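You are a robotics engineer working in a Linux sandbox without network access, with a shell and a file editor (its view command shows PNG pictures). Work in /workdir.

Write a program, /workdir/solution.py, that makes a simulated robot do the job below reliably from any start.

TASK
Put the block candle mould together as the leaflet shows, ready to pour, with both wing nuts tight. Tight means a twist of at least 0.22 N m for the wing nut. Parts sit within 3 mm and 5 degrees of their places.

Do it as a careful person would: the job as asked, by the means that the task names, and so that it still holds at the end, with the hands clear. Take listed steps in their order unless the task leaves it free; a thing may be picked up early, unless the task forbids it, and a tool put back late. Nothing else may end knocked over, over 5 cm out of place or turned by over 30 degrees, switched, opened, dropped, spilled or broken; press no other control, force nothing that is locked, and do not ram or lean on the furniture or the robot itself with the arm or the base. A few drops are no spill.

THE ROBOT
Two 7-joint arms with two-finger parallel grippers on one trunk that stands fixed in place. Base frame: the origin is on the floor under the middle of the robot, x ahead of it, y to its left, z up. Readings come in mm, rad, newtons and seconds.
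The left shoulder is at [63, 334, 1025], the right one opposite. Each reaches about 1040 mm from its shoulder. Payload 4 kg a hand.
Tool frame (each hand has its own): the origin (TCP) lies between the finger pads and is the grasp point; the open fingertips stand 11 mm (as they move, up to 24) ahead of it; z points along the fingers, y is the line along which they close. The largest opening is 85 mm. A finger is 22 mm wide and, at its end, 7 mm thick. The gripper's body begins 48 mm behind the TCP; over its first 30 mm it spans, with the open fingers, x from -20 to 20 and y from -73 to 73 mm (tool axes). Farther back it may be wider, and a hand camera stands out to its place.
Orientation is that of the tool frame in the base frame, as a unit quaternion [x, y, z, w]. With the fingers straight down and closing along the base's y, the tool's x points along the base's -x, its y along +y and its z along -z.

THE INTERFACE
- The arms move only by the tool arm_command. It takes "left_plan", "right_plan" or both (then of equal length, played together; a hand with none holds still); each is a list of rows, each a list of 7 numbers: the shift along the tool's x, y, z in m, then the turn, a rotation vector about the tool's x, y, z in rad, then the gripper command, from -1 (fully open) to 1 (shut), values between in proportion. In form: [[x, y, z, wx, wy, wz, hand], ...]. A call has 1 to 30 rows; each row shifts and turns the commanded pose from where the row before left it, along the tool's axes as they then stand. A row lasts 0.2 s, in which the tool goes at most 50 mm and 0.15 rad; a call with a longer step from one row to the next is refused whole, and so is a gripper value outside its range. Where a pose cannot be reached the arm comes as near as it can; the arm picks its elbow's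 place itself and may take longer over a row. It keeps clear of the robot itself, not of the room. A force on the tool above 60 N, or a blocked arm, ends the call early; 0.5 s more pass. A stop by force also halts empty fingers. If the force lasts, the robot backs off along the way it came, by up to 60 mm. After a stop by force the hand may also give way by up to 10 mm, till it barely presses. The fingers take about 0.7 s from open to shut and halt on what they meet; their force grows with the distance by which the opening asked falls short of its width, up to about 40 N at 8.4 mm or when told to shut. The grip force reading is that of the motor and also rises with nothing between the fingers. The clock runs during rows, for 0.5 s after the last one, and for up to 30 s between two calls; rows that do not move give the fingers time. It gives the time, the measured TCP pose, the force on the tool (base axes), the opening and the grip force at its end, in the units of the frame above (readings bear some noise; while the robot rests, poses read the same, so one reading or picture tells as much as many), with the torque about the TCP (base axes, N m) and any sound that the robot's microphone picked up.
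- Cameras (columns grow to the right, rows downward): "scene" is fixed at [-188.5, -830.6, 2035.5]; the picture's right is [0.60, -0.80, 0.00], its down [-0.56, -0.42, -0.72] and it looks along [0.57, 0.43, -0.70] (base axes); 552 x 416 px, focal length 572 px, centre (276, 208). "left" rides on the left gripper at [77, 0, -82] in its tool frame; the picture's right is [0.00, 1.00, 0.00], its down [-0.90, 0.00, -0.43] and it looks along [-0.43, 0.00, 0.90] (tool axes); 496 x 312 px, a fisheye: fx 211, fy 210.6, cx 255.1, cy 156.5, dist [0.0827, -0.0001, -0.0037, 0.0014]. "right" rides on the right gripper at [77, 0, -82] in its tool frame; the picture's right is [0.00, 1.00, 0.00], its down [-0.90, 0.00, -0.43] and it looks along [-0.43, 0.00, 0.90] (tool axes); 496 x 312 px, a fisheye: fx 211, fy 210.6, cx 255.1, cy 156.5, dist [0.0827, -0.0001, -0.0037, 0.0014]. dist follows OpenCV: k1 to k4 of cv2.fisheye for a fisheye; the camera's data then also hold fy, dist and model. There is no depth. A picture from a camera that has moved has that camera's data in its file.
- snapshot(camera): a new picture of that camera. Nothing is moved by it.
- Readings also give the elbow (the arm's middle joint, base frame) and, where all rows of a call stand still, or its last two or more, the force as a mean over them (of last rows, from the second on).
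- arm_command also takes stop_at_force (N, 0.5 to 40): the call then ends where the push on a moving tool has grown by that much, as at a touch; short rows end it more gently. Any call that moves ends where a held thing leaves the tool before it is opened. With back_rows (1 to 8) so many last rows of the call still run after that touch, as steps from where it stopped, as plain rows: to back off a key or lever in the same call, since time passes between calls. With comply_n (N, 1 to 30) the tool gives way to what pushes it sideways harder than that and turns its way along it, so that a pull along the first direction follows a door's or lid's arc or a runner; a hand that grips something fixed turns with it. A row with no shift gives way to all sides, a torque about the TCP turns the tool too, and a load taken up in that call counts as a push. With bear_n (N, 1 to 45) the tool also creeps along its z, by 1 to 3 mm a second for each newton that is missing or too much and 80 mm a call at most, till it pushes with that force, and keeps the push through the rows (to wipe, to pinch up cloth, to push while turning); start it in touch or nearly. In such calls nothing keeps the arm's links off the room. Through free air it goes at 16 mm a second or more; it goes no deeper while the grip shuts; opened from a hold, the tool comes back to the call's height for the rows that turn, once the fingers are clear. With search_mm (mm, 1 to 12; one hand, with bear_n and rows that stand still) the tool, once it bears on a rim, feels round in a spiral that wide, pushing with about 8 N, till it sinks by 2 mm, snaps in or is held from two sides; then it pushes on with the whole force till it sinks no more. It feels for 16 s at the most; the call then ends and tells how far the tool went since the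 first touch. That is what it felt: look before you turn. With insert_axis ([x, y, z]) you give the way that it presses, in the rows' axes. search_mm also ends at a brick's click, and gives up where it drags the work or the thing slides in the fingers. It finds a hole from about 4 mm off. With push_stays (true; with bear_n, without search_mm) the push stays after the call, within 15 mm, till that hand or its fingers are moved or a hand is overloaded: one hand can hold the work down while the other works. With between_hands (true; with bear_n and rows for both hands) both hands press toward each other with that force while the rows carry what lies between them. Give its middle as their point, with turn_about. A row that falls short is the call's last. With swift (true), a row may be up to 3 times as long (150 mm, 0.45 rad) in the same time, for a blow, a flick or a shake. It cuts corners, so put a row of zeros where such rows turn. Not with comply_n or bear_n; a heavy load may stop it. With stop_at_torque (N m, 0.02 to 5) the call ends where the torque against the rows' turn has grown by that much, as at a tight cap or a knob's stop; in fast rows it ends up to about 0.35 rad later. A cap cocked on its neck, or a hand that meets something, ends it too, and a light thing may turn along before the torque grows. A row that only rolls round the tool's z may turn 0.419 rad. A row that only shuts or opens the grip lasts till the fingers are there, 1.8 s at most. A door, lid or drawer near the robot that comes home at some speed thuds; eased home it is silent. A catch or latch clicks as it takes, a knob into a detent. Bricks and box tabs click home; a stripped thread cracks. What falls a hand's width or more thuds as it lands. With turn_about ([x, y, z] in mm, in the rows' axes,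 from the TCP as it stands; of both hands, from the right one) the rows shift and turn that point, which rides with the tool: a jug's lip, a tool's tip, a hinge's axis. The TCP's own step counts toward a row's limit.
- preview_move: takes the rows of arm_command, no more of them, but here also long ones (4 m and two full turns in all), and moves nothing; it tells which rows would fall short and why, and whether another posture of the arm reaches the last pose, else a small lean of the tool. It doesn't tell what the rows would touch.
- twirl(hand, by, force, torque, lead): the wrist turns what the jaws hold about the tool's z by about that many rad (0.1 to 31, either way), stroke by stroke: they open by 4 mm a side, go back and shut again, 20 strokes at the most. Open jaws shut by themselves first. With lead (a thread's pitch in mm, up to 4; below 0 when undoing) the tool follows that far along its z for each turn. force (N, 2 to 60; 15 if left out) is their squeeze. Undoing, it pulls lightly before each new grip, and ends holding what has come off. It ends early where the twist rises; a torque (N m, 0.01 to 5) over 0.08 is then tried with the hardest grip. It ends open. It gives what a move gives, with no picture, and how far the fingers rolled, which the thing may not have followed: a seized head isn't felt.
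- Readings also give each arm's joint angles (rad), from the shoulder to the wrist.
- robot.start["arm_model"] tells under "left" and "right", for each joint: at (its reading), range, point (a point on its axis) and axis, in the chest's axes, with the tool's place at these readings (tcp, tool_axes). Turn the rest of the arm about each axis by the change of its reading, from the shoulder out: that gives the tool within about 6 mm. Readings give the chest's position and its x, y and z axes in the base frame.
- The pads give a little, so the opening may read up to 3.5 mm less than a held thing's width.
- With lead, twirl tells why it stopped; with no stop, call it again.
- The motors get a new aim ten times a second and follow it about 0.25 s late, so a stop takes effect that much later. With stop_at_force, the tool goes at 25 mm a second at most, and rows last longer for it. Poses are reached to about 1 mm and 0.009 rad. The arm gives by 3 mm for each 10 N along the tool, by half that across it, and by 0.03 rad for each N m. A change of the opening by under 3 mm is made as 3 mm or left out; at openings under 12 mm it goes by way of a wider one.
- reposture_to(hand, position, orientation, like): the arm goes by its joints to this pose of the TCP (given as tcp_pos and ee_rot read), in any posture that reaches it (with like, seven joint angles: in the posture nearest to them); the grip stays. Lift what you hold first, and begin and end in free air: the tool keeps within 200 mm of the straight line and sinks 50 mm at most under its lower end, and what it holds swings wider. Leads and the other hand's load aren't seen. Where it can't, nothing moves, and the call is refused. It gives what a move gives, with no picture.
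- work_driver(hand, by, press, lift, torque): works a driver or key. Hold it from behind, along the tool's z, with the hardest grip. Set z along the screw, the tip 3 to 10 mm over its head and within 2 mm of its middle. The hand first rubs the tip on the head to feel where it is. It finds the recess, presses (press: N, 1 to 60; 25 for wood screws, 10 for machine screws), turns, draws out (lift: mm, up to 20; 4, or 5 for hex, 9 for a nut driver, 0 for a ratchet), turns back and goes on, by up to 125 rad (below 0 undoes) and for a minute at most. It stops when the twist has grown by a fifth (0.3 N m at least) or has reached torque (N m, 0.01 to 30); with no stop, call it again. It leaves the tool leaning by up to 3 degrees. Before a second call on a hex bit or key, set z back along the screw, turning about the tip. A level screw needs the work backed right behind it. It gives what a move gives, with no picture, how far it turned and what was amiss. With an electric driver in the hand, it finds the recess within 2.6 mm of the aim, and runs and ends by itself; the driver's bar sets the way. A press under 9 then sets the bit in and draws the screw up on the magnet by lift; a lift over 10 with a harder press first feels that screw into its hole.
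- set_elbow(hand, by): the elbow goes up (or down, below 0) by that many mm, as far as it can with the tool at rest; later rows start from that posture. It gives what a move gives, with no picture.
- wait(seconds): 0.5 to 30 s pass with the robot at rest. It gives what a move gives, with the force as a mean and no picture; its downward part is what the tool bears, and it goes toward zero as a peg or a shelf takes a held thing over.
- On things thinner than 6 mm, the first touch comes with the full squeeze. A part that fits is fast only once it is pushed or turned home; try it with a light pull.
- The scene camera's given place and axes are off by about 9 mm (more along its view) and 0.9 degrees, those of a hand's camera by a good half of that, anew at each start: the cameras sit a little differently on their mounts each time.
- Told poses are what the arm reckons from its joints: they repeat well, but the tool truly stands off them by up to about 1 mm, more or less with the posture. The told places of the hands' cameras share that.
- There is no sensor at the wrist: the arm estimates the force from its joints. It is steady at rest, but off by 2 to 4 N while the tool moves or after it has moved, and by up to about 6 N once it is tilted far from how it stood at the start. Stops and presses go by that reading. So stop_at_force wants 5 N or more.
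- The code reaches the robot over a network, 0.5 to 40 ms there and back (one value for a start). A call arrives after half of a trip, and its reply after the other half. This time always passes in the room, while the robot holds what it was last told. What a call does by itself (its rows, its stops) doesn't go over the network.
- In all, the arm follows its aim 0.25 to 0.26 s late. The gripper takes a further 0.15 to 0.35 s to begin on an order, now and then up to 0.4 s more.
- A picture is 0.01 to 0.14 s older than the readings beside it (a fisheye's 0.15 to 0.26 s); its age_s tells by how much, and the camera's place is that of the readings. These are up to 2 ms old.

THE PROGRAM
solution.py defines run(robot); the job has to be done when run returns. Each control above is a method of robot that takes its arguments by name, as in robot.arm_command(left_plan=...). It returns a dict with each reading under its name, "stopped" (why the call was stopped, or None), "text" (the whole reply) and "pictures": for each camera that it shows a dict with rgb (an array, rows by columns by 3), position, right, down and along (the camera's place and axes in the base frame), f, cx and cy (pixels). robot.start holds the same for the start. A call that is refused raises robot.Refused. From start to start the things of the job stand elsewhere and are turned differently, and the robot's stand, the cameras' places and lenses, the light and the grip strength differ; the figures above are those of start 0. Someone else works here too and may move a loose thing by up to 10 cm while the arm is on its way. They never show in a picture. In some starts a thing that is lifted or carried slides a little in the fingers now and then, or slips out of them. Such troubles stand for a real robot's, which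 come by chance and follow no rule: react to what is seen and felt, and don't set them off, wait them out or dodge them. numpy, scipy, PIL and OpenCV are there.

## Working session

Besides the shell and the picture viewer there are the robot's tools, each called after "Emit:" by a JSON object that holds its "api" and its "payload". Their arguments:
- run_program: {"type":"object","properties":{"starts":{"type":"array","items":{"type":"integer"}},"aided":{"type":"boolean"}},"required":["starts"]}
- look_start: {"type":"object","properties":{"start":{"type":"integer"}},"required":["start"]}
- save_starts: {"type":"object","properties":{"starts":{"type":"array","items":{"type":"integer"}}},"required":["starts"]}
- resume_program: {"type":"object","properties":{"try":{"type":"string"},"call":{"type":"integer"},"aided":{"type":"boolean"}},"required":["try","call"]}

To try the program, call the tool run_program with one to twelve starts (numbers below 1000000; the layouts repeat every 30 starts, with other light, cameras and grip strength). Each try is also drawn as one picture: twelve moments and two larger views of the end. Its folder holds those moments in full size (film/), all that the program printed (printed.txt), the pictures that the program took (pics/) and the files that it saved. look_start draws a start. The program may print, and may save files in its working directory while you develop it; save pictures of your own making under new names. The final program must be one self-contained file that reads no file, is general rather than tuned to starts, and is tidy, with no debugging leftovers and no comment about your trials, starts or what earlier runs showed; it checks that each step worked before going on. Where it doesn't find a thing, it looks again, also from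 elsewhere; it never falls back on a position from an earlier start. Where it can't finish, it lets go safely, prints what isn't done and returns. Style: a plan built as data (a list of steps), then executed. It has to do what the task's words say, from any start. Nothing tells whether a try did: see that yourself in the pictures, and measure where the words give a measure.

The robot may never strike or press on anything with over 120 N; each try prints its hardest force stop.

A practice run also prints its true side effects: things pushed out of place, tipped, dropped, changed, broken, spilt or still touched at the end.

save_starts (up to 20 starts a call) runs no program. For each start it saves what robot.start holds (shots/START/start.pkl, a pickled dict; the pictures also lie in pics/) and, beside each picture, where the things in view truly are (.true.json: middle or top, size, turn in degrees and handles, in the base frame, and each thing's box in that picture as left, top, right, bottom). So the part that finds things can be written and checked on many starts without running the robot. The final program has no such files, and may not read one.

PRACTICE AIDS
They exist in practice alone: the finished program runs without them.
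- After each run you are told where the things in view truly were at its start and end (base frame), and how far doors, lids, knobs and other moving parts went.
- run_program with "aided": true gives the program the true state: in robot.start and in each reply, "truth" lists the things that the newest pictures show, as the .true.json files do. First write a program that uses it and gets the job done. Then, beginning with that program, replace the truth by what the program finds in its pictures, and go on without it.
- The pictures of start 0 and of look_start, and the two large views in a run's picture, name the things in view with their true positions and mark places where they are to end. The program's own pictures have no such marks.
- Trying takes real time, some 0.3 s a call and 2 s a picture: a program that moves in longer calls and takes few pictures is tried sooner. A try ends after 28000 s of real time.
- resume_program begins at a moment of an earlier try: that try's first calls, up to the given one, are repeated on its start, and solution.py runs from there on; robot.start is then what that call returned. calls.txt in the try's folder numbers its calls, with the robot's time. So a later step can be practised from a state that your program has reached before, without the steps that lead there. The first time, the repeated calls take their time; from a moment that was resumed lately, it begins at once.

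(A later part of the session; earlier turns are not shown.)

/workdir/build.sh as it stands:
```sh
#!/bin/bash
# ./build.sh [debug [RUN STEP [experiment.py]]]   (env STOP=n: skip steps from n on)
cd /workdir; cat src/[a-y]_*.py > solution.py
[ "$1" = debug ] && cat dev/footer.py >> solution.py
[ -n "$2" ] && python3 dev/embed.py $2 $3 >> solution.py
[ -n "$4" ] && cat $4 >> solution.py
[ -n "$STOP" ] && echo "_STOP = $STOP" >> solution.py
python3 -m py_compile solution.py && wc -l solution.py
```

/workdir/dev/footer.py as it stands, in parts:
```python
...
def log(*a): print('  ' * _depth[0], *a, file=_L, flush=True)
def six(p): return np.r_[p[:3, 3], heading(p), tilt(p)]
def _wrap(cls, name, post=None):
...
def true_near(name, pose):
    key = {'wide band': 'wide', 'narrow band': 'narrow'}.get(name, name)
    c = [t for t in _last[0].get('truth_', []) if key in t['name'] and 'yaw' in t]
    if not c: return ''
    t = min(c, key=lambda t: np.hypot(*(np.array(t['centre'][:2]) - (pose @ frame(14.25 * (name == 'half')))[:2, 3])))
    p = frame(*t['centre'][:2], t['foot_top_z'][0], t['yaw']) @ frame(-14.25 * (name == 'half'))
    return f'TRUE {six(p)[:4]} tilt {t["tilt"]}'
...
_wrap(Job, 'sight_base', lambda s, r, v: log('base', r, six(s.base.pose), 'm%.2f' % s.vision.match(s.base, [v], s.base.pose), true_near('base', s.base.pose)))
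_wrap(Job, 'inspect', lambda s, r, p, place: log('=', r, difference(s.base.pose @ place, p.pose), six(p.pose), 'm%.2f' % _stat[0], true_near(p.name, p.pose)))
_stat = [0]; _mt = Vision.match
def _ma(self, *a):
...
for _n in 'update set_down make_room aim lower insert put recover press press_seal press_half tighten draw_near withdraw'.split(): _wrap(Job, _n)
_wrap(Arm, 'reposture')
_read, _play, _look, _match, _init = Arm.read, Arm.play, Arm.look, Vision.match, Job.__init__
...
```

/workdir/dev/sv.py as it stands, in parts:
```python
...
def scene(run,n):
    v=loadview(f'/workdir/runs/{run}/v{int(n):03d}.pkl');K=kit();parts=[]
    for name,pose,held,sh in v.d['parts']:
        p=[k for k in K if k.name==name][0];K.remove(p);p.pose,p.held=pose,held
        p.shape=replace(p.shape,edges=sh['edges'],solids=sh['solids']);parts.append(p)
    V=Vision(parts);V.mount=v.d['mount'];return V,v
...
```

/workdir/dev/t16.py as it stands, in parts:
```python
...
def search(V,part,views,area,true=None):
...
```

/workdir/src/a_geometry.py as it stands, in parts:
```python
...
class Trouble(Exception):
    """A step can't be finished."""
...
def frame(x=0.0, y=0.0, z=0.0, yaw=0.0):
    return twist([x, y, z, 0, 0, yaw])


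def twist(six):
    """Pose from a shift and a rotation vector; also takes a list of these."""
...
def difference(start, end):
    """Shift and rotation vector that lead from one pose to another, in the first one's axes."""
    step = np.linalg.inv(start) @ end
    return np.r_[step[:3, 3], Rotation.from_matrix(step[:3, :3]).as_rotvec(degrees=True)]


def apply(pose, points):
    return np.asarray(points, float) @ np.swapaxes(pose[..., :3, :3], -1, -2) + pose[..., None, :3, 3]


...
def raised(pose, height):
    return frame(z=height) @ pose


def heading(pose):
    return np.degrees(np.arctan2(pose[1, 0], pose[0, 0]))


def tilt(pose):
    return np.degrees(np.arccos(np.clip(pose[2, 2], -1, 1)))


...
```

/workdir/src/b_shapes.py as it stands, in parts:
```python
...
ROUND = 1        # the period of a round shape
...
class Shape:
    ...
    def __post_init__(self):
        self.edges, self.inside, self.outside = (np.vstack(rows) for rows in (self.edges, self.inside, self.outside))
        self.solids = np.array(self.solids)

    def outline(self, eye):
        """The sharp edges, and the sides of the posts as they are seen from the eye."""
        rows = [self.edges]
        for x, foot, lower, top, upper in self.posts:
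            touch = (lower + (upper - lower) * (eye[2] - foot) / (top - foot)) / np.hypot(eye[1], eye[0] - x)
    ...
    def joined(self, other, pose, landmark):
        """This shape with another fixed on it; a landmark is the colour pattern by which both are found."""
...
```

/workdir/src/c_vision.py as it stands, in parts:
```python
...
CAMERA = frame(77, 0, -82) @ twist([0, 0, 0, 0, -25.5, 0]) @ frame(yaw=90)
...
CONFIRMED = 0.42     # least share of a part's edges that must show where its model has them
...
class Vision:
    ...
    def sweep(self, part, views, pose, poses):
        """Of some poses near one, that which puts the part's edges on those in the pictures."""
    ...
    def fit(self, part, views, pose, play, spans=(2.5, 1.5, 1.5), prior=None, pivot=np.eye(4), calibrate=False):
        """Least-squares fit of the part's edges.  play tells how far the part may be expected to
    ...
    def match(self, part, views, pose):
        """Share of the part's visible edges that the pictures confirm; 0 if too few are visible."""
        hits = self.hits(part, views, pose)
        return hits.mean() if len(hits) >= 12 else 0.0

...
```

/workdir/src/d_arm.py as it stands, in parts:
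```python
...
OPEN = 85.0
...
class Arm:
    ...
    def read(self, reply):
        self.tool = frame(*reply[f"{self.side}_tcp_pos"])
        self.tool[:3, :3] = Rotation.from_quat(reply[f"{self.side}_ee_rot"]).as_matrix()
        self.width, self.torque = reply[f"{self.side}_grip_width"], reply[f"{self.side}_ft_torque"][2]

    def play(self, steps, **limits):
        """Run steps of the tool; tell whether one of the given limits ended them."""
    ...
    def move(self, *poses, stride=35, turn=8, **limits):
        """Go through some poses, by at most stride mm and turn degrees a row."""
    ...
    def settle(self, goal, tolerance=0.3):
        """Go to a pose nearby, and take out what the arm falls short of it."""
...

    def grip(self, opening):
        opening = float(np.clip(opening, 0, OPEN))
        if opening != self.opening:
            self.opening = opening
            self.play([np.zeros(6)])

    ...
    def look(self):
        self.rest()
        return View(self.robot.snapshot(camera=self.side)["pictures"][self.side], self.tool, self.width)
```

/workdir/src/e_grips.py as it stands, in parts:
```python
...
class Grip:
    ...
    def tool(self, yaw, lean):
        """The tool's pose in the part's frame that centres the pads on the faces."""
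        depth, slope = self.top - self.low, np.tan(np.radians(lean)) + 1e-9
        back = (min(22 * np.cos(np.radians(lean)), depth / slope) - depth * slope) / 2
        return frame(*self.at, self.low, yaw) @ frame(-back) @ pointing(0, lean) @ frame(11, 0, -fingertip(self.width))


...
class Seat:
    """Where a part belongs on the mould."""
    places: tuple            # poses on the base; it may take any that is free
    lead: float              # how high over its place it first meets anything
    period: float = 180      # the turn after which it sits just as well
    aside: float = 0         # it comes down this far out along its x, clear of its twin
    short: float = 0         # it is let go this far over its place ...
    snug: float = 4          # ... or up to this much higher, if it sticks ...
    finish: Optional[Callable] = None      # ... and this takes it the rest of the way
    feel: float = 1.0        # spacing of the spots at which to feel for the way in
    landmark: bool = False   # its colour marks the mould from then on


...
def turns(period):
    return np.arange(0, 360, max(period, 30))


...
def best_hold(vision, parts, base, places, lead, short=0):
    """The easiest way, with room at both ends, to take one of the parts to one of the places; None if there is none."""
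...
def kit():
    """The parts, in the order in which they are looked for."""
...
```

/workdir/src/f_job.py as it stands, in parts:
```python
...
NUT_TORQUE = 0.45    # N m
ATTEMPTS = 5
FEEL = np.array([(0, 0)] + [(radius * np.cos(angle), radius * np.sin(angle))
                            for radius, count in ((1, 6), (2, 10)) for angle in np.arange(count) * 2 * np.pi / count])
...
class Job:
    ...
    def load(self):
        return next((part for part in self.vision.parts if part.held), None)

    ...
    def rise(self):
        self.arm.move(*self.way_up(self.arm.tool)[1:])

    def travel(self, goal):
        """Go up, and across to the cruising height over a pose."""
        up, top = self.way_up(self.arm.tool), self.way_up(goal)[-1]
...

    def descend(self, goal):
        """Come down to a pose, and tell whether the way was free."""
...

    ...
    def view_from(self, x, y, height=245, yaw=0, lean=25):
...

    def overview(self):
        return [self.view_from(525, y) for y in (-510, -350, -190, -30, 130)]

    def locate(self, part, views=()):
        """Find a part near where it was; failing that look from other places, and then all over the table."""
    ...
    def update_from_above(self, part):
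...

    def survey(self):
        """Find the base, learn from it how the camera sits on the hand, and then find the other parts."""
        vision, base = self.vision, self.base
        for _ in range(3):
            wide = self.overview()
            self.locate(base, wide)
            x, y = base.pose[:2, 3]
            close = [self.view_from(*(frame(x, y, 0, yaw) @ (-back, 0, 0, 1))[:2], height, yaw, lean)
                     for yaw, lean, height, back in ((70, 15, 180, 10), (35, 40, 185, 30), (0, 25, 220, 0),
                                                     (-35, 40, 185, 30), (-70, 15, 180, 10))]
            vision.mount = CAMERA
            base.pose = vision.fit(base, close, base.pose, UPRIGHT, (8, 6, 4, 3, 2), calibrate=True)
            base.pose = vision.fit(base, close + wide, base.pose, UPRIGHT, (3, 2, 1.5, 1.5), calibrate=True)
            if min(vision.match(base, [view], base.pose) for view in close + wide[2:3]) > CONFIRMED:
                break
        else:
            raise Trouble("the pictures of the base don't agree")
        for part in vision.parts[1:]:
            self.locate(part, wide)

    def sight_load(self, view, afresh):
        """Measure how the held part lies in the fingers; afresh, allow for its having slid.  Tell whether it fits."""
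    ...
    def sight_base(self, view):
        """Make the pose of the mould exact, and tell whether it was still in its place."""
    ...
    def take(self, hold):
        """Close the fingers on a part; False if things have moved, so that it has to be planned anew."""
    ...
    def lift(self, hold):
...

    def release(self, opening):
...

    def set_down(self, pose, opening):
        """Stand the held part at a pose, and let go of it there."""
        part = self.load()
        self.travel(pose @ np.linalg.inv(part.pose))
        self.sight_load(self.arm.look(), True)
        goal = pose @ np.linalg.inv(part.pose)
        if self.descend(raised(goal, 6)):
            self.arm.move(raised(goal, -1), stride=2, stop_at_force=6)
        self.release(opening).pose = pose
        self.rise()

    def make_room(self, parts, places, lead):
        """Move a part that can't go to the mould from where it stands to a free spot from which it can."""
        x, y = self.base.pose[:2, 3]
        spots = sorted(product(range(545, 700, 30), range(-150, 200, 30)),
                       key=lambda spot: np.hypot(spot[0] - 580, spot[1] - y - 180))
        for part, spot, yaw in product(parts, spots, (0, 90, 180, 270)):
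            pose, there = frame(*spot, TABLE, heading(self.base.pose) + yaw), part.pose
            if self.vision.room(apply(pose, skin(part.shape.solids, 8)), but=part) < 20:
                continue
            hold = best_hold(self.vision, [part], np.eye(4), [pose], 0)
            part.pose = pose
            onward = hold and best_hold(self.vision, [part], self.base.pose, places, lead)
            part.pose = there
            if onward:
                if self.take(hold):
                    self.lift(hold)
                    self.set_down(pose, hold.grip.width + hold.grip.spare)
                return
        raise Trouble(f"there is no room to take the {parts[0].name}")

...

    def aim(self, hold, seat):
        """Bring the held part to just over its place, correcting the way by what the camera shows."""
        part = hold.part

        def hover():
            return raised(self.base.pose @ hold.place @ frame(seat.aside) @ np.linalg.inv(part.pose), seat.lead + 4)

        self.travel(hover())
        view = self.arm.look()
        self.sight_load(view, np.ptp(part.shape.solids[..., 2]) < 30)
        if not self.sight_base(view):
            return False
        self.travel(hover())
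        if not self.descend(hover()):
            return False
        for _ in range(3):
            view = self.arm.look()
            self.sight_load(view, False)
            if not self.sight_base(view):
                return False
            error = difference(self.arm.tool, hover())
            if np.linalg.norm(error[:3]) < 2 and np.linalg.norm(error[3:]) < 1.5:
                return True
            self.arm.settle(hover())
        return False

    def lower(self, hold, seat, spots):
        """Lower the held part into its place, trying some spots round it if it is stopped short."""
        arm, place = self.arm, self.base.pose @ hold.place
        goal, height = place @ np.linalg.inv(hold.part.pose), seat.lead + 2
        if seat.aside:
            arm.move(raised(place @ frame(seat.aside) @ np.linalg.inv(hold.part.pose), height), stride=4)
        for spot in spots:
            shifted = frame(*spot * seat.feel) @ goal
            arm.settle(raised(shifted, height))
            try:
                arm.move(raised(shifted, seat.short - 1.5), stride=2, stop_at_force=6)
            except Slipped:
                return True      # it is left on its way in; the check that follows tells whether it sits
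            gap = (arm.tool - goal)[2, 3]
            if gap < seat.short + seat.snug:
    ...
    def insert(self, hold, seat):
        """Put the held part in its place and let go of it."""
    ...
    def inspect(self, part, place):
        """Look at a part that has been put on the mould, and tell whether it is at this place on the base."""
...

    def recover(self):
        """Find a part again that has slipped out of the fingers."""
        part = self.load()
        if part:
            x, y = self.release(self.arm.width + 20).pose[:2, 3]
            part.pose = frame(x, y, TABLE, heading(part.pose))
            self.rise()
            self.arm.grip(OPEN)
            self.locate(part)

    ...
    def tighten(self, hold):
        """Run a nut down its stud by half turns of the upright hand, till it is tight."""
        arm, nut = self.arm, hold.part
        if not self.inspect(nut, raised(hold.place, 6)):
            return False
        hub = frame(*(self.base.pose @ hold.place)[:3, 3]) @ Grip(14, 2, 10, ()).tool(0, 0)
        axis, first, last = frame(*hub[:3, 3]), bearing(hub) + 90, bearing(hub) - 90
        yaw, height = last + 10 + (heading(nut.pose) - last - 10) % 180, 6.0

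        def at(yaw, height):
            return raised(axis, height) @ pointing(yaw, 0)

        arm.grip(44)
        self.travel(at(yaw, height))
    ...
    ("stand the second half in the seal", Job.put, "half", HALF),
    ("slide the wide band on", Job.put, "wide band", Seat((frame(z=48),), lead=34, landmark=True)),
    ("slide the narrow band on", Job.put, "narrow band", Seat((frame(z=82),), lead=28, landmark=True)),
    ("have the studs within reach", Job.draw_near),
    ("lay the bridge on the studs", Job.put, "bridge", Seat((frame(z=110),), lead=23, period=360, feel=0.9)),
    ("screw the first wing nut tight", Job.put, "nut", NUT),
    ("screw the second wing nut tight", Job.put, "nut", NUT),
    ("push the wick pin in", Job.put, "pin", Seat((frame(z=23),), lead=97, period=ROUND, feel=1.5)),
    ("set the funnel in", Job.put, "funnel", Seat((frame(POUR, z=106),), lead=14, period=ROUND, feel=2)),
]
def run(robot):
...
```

```bash
cd /workdir && grep -h -A12 '>inspect' runs/025_*/log.txt | grep '= \(True\|False\) \[' | sed 's/  */ /g' | awk '{print}' | cut -c1-150 | grep -v '= True' ; grep -c SLIP runs/02[45]_*/log.txt; grep -h SLIP runs/02[45]_*/log.txt | sed 's/.*SLIP/SLIP/'
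```

```text
 = False [ 0.58 0.28 0.66 -0. -0. 0.05] [ 684.9 -239.5 1010.66 -81.84 0. ] m0.50 TRUE [ 685. -240. 1010. -82.] tilt 0
 = False [-0.3 0.24 0.85 -0. -0. 0. ] [ 624.72 -235.55 1006.85 0.72 0. ] m0.44 TRUE [ 625. -237. 1006. -64.] tilt 0
 = False [-0.14 0.01 -0.07 -0. -0. 1.95] [ 644.41 -229.3 919.93 92.48 0. ] m0.40 TRUE [ 620. -231.25 925. 90. ] tilt 10
runs/024_start0/log.txt:0
runs/024_start13/log.txt:0
runs/024_start2/log.txt:0
runs/024_start22/log.txt:0
runs/024_start4/log.txt:0
runs/024_start7/log.txt:0
runs/025_start1/log.txt:0
runs/025_start10/log.txt:2
runs/025_start14/log.txt:0
runs/025_start18/log.txt:1
runs/025_start2/log.txt:0
runs/025_start3/log.txt:0
runs/025_start5/log.txt:1
runs/025_start6/log.txt:1
runs/025_start8/log.txt:1
runs/025_start9/log.txt:0
SLIP half moved [-1. -0. 89.]
SLIP half moved [-1.  1. 58.]
SLIP nut moved [ -1.   1. 129.]
SLIP bridge moved [ 11. 217. 102.]
SLIP seal moved [ -0.  -2. 100.]
SLIP half moved [ -13. -292.   66.]
```

```bash
cd /workdir && cat > dev/t17.py <<'EOF'
"""height of seated parts as the inspect views show it"""
import sys;sys.path.insert(0,'/workdir/dev')
from sv import *
import re,collections
from itertools import product
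K={p.name:p for p in kit()};R=collections.defaultdict(list)
for f in sorted(glob.glob('runs/025_*/log.txt')):
    L=open(f).read().split('\n');run=f.split('/')[1]
    for i,l in enumerate(L):
        m=re.search(r'>inspect (.*?)  ?\[',l)
        if not m: continue
        ns=[int(re.search(r'view (\d+)',k)[1]) for k in L[i+1:i+5] if 'view ' in k][:2]
        res=[k for k in L[i+1:i+6] if re.match(r'\s*= ',k)][0]
        name=m[1].strip();est=np.array(re.findall(r'\[(.*?)\]',res)[1].split(),float);tr=re.search(r'TRUE \[(.*?)\] tilt (\d+)',res)
        V,v=scene(run,ns[0]);views=[v,scene(run,ns[1])[1]]
        part=min([p for p in V.parts if p.name==name],key=lambda p:np.hypot(*(p.pose[:2,3]-est[:2])));part.shape=K[name].shape
        tz=float(tr[1].split()[2]) if tr else est[2]
        out=[]
        for low in (0,4,8):
            pose=frame(est[0],est[1],tz-low,est[3]);nom=pose
            turnings=range(-90,90,4) if name=='nut' else [0]
            pose=V.sweep(part,views,pose,pose@twist([(0,0,z,0,0,t) for z,t in product(np.arange(0,20,.5),turnings)]))
            pose=V.fit(part,views,pose,(1,1,1,1,1,2*(part.shape.period!=ROUND)),pivot=frame(*part.shape.solids.mean((0,1))))
            out.append((pose[2,3]-tz,tilt(pose),V.match(part,views,pose)))
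        R[name].append((run[9:],ns[0],tr and tr[2],np.array(out)))
for k,v in R.items():
    a=np.array([x[3] for x in v]);print(k,len(v),'dz',np.percentile(a[:,:,0],[5,50,95]),'tilt',np.percentile(a[:,:,1],[50,95]),'m',np.percentile(a[:,:,2],[0,10,50]))
    for x in v:
        if abs(x[3][:,0]).max()>1.5 or x[3][:,1].max()>2 or x[3][:,2].min()<.45: print('   ',*x[:3],x[3].ravel())
EOF
python3 dev/t17.py
```

```text
seal 10 dz [-4.78 -3.95  3.69] tilt [1.03 3.44] m [0.74 0.8  0.92]
    1 15 0 [-3.55  2.22  0.89 -3.72  2.22  0.89 -3.55  2.22  0.89]
    10 15 0 [-4.05  1.21  0.92 -4.61  1.11  0.93 -4.61  1.11  0.93]
    14 15 0 [-3.82  0.64  0.92 -4.49  0.57  0.92 -4.33  0.56  0.92]
    18 15 0 [3.69 0.84 0.75 3.69 0.84 0.75 3.83 0.78 0.74]
    2 15 0 [-3.02  2.29  0.88 -3.83  2.02  0.88 -3.25  2.24  0.88]
    3 15 0 [-4.26  0.92  0.91 -4.62  0.85  0.92 -4.45  0.85  0.91]
    5 39 0 [-4.23  0.95  0.9  -4.91  0.86  0.97 -4.91  0.86  0.97]
    6 20 0 [3.69 3.44 0.81 3.69 3.44 0.81 3.69 3.44 0.81]
    8 15 0 [-3.59  1.85  0.94 -4.06  1.7   0.95 -4.12  1.72  0.95]
    9 15 0 [-3.86  0.74  0.93 -4.53  0.6   0.93 -4.53  0.6   0.93]
half 18 dz [-1.12  0.39  1.77] tilt [0.54 1.45] m [0.37 0.72 0.77]
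    10 21 0 [2.31 0.19 0.73 2.31 0.19 0.73 2.31 0.19 0.73]
    9 46 10 [-1.19  0.77  0.37 -4.77  0.69  0.4  -7.97  0.93  0.39]
wide band 8 dz [-1.32  0.64  7.47] tilt [1.08 1.52] m [0.81 0.83 0.89]
    10 43 0 [1.24 1.35 0.95 4.52 1.21 0.95 4.52 1.21 0.95]
    2 33 0 [5.92 0.82 0.83 7.75 0.67 0.83 7.75 0.67 0.83]
    5 57 0 [-0.02  2.12  0.86 -1.05  1.08  0.85 -1.05  1.08  0.85]
    6 39 0 [1.26 1.49 0.96 1.96 1.34 0.96 2.84 1.24 0.93]
narrow band 8 dz [-7.69  3.02  3.8 ] tilt [1.02 2.51] m [0.73 0.75 0.9 ]
    1 42 0 [ 3.6   0.72  0.89  3.48  1.42  0.87 -9.25  0.14  0.85]
    10 49 0 [ 2.98  2.51  0.92  2.98  2.51  0.92 -8.47  1.07  0.98]
    14 40 0 [3.75 0.34 0.93 3.8  0.37 0.93 3.9  0.39 0.94]
    18 45 0 [3.23 1.02 0.98 3.23 1.02 0.98 3.48 1.04 0.98]
    2 40 0 [1.11 1.02 0.74 1.11 1.02 0.74 1.98 1.31 0.75]
    3 39 0 [3.26 0.25 0.83 3.07 0.18 0.83 3.14 0.24 0.84]
    5 65 0 [ 0.8   1.2   0.76 -1.65  0.3   0.73  3.46  3.61  0.89]
    6 45 0 [-3.15  1.14  0.9  -3.27  1.24  0.9  -2.86  0.95  0.9 ]
bridge 7 dz [1.49 1.93 2.52] tilt [0.7  1.39] m [0.54 0.54 0.67]
    1 54 0 [1.79 0.94 0.66 1.79 0.94 0.66 1.79 0.94 0.66]
    10 57 0 [2.36 0.93 0.75 2.36 0.93 0.75 2.36 0.93 0.75]
    14 48 0 [1.78 0.35 0.67 1.78 0.35 0.67 1.78 0.35 0.67]
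    18 53 0 [2.07 0.64 0.73 2.18 0.59 0.73 2.18 0.59 0.73]
    2 68 0 [2.52 0.7  0.54 2.52 0.7  0.54 2.52 0.7  0.54]
    6 51 0 [1.93 1.39 0.64 1.93 1.39 0.64 1.93 1.39 0.64]
nut 22 dz [0.2  2.23 3.71] tilt [0.41 1.02] m [0.63 0.68 0.75]
    1 60 0 [2.59 0.96 0.75 2.59 0.96 0.75 1.91 1.14 0.73]
    1 62 0 [2.09 0.58 0.7  1.74 0.42 0.69 1.39 0.42 0.69]
    1 68 0 [3.98 0.91 0.76 3.98 0.91 0.76 3.7  0.88 0.76]
    1 70 0 [2.91 0.38 0.65 1.48 0.54 0.63 1.48 0.54 0.63]
    10 64 0 [3.3  0.44 0.79 3.3  0.44 0.79 2.8  0.36 0.79]
    10 66 0 [1.96 0.8  0.73 1.55 0.94 0.73 1.44 1.11 0.73]
    10 72 0 [2.11 0.65 0.77 2.11 0.65 0.77 1.94 0.54 0.77]
    10 74 0 [3.16 0.28 0.72 2.61 0.26 0.72 2.29 0.5  0.72]
    14 54 0 [3.72 0.24 0.77 3.72 0.24 0.77 3.23 0.31 0.8 ]
    14 56 0 [1.77 0.29 0.69 0.67 0.68 0.75 0.67 0.68 0.75]
    14 62 0 [3.35 0.14 0.78 3.35 0.14 0.78 2.21 0.29 0.79]
    14 64 0 [3.01 0.22 0.75 1.94 0.26 0.78 1.94 0.26 0.78]
    18 59 0 [3.13 0.48 0.86 3.48 0.49 0.8  3.13 0.48 0.86]
    18 61 0 [2.52 0.29 0.82 2.14 0.32 0.8  1.78 0.4  0.81]
    3 53 0 [2.03 0.19 0.79 2.03 0.19 0.79 1.7  0.22 0.76]
    3 61 0 [2.91 0.14 0.8  2.91 0.14 0.8  2.48 0.23 0.8 ]
    6 57 0 [2.96 0.46 0.74 2.96 0.46 0.74 2.96 0.46 0.74]
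    6 59 0 [2.52 0.26 0.67 1.43 0.13 0.68 1.43 0.13 0.68]
    6 65 0 [2.99 0.22 0.71 2.99 0.22 0.71 2.25 0.36 0.74]
    6 67 0 [2.25 1.07 0.65 1.84 1.02 0.69 1.84 1.02 0.69]
pin 5 dz [-0.59  0.29  1.7 ] tilt [0.49 0.96] m [0.75 0.77 0.82]
    1 76 0 [2.53 0.8  0.81 0.35 0.49 0.79 0.35 0.49 0.79]
funnel 6 dz [3.59 4.15 4.79] tilt [0.45 0.79] m [0.59 0.59 0.68]
    1 82 0 [4.79 0.37 0.68 4.79 0.37 0.68 4.79 0.37 0.68]
    10 88 0 [4.07 0.26 0.66 4.07 0.26 0.66 4.07 0.26 0.66]
    14 77 0 [4.69 0.4  0.76 4.69 0.4  0.76 4.69 0.4  0.76]
    3 83 0 [4.23 0.51 0.78 4.23 0.51 0.78 4.23 0.51 0.78]
    6 81 0 [3.59 0.79 0.59 3.59 0.79 0.59 3.59 0.79 0.59]
    6 90 0 [3.6  0.69 0.68 3.6  0.69 0.68 3.6  0.69 0.68]
```

```bash
cd /workdir && python3 - <<'EOF'
import re
p='src/f_job.py';s=open(p).read()
def sub(a,b):
    global s
    assert s.count(a)==1,(s.count(a),a);s=s.replace(a,b)
def between(a,b,new):
    global s
    i=s.index(a);j=s.index(b,i);s=s[:i]+new+s[j:]
between('    def set_down(','    def make_room(','''    def set_down(self, pose, opening):
        """Lower the held part to a pose till it touches, and let go of it there."""
        part = self.load()
        self.travel(pose @ np.linalg.inv(part.pose))
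        self.sight_load(self.arm.look(), part.shape.is_flat())
        goal = pose @ np.linalg.inv(part.pose)
        if self.descend(raised(goal, 12)):
            self.arm.move(raised(goal, -2), stride=2, stop_at_force=6)
        self.release(opening).pose = pose
        self.rise()

''')
between('    def aim(','    def recover(','''    def aim(self, hold, seat):
        """Bring the held part over its place, correcting the way by what the camera shows; tell whether that worked."""
        part = hold.part

        def hover():
            return raised(self.base.pose @ hold.place @ frame(seat.aside) @ np.linalg.inv(part.pose), seat.lead + 10)

        self.travel(hover())
        view = self.arm.look()
        if not (self.sight_load(view, part.shape.is_flat()) and self.sight_base(view)):
            return False
        self.travel(hover())
        if not self.descend(hover()):
            return False
        for _ in range(3):
            view = self.arm.look()
            if not (self.sight_load(view, False) and self.sight_base(view)):
                return False
            error = difference(self.arm.tool, hover())
            if np.linalg.norm(error[:3]) < 2 and np.linalg.norm(error[3:]) < 1.5:
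                return True
            self.arm.settle(hover())
        return False

    def lower(self, hold, seat, spots):
        """Lower the held part into its place, trying some spots round it if it is stopped short."""
        arm, place = self.arm, self.base.pose @ hold.place
        goal, height = place @ np.linalg.inv(hold.part.pose), seat.lead + 2
        if seat.aside:
            arm.move(raised(place @ frame(seat.aside) @ np.linalg.inv(hold.part.pose), height), stride=4)
        for spot in spots:
            shifted = frame(*spot * seat.feel) @ goal
            arm.settle(raised(shifted, height))
            arm.move(raised(shifted, seat.short - 1.5), stride=2, stop_at_force=6)
            for wiggle in range(seat.wiggles + 1):
                if wiggle:
                    arm.wiggle()
                gap = (arm.tool - goal)[2, 3]
                if gap < seat.short + seat.snug:
                    return True
            height = gap + 3
            arm.move(raised(arm.tool, 3))
        return False

    def insert(self, hold, seat):
        """Put the held part in its place and let go of it; False if it doesn't go in and is still held."""
        for count in (1, 7, 17):
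            aimed = self.aim(hold, seat)
            try:
                done = aimed and self.lower(hold, seat, FEEL[:1 if seat.wiggles else count])
            except Slipped:
                done = True      # it is left on its way in; the check that follows tells whether it sits
            if done:
                self.release(hold.grip.width + hold.grip.slack)
            self.rise()
            if done:
                return True
        return False

    def gap(self, hold, seat):
        """Look at a part that has been left on the mould, and tell how far any of it is from its place."""
        vision, base, part = self.vision, self.base, hold.part
        self.arm.grip(OPEN)
        part.pose = base.pose @ hold.place
        views = [self.view_at(part.pose, yaw, 130) for yaw in (55, -55)]
        base.pose = vision.fit(base, views, base.pose, (1.5, 1.5, 0, 0, 0, 1))
        place = base.pose @ hold.place
        spins = range(-90, 90, 4) if seat.period < part.shape.period else [0]
        poses = place @ twist([(0, 0, z, 0, 0, spin) for z, spin in product(np.arange(0, 20, 0.5), spins)])
        pose = vision.sweep(part, views, place, poses)
        part.pose = vision.fit(part, views, pose, (1, 1, 1, 1, 1, 2), pivot=frame(*part.shape.middle))
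        if vision.match(part, views, part.pose) < CONFIRMED:
            return np.inf
        if seat.period == ROUND:
            place = place @ frame(yaw=heading(part.pose) - heading(place))
        return np.linalg.norm(apply(part.pose - place, part.shape.edges[:, :3]), axis=1).max()

    def bring(self, parts, places, seat):
        """Take one of the parts to one of the places and leave it there; return the hold by which that went."""
        for _ in range(3 * ATTEMPTS):
            try:
                hold = best_hold(self.vision, parts, self.base.pose, places, seat.lead, seat.short)
                if hold is None:
                    if not any([self.update_from_above(part) for part in parts]):
                        self.make_room(parts, places, seat.lead)
                elif self.take(hold):
                    self.lift(hold)
                    if self.insert(hold, seat):
                        return hold
                    self.set_down(self.origin, hold.grip.width + hold.grip.spare)
                    self.update_from_above(hold.part)
            except Slipped:
                self.recover()
        raise Trouble(f"the {parts[0].name} can't be brought to its place")

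    def put(self, name, seat):
        """Put a part of this name in a free place of its seat, and from then on treat it as a piece of the mould."""
        parts = [part for part in self.vision.parts if part.name == name]
        free = [place for place in seat.places if not any(np.allclose(place, taken) for taken in self.filled)]
        for _ in range(ATTEMPTS):
            hold = self.bring(parts, [place @ frame(yaw=turn) for place in free for turn in turns(seat.period)], seat)
            gap = self.gap(hold, seat)
            if seat.finish:
                gap = self.gap(hold, seat) if gap < np.inf and seat.finish(self, hold) else np.inf
            if gap < SEATED:
                self.filled.append(min(free, key=lambda place: np.abs(place - hold.place).sum()))
                spin = heading(hold.part.pose) - heading(self.base.pose @ hold.place)
                self.base.shape = self.base.shape.joined(
                    hold.part.shape, hold.place @ frame(yaw=spin * (seat.period < hold.part.shape.period)), seat.landmark)
                self.vision.parts.remove(hold.part)
                return
            self.locate(hold.part)
        raise Trouble(f"the {name} doesn't stay in its place")

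''')
sub('''        if not self.inspect(nut, raised(hold.place, 6)):
            return False
''','')
sub('''    def overview(self):''','''    def view_at(self, pose, yaw, back, height=165, lean=45):
        """A picture from some way back of a pose, with the hand facing it in the direction yaw."""
        return self.view_from(*(frame(*pose[:2, 3], 0, yaw) @ (-back, 0, 0, 1))[:2], height, yaw, lean)

    def overview(self):''')
between('            x, y = base.pose[:2, 3]\n            close','            vision.mount = CAMERA','''            close = [self.view_at(base.pose, *where) for where in (
                (70, 10, 180, 15), (35, 30, 185, 40), (0, 0, 220, 25), (-35, 30, 185, 40), (-70, 10, 180, 15))]
''')
sub('ATTEMPTS = 5\n','SEATED = 4.0         # as the pictures show it, no corner of a part is farther than this from its place\nATTEMPTS = 5\n')
sub('lead=34, landmark','lead=34, snug=10, landmark');sub('lead=28, landmark','lead=28, snug=10, landmark')
sub('lead=23, period=360, feel=0.9)','lead=23, period=360, snug=2.5, wiggles=4)')
sub('lead=97, period=ROUND,','lead=97, period=ROUND, snug=20,');sub('lead=14, period=ROUND,','lead=14, period=ROUND, snug=10,')
open(p,'w').write(s)

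p='src/e_grips.py';s=open(p).read()
sub("    landmark: bool","    wiggles: int = 0         # at how many steps on its way it may have to be worked down\n    landmark: bool")
open(p,'w').write(s)
p='src/d_arm.py';s=open(p).read()
sub("    def grip(self, opening):",'''    def wiggle(self):
        """Bear down lightly and feel round in a small spiral, till what is held sinks."""
        self.play([np.zeros(6)] * 3, bear_n=8, search_mm=2, insert_axis=(-self.tool[2, :3]).tolist())

    def grip(self, opening):''')
open(p,'w').write(s)
p='src/b_shapes.py';s=open(p).read()
sub('''        self.solids = np.array(self.solids)
''','''        self.solids = np.array(self.solids)
        self.middle = (self.solids.min((0, 1)) + self.solids.max((0, 1))) / 2

    def is_flat(self):
        return self.middle[2] < 15
''')
open(p,'w').write(s)
p='dev/footer.py';s=open(p).read()
between("_wrap(Job, 'inspect'","_stat = [0]","_wrap(Job, 'gap', lambda s, r, h, seat: log('gap %.1f' % r, difference(s.base.pose @ h.place, h.part.pose), six(h.part.pose), 'm%.2f' % _stat[0], true_near(h.part.name, h.part.pose)))\n")
sub("_wrap(Arm, 'reposture')","_wrap(Arm, 'reposture'); _wrap(Arm, 'wiggle', lambda s, r: log('z', s.tool[2, 3]))")
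open(p,'w').write(s)
EOF
./build.sh debug
```

```text
1445 solution.py
```

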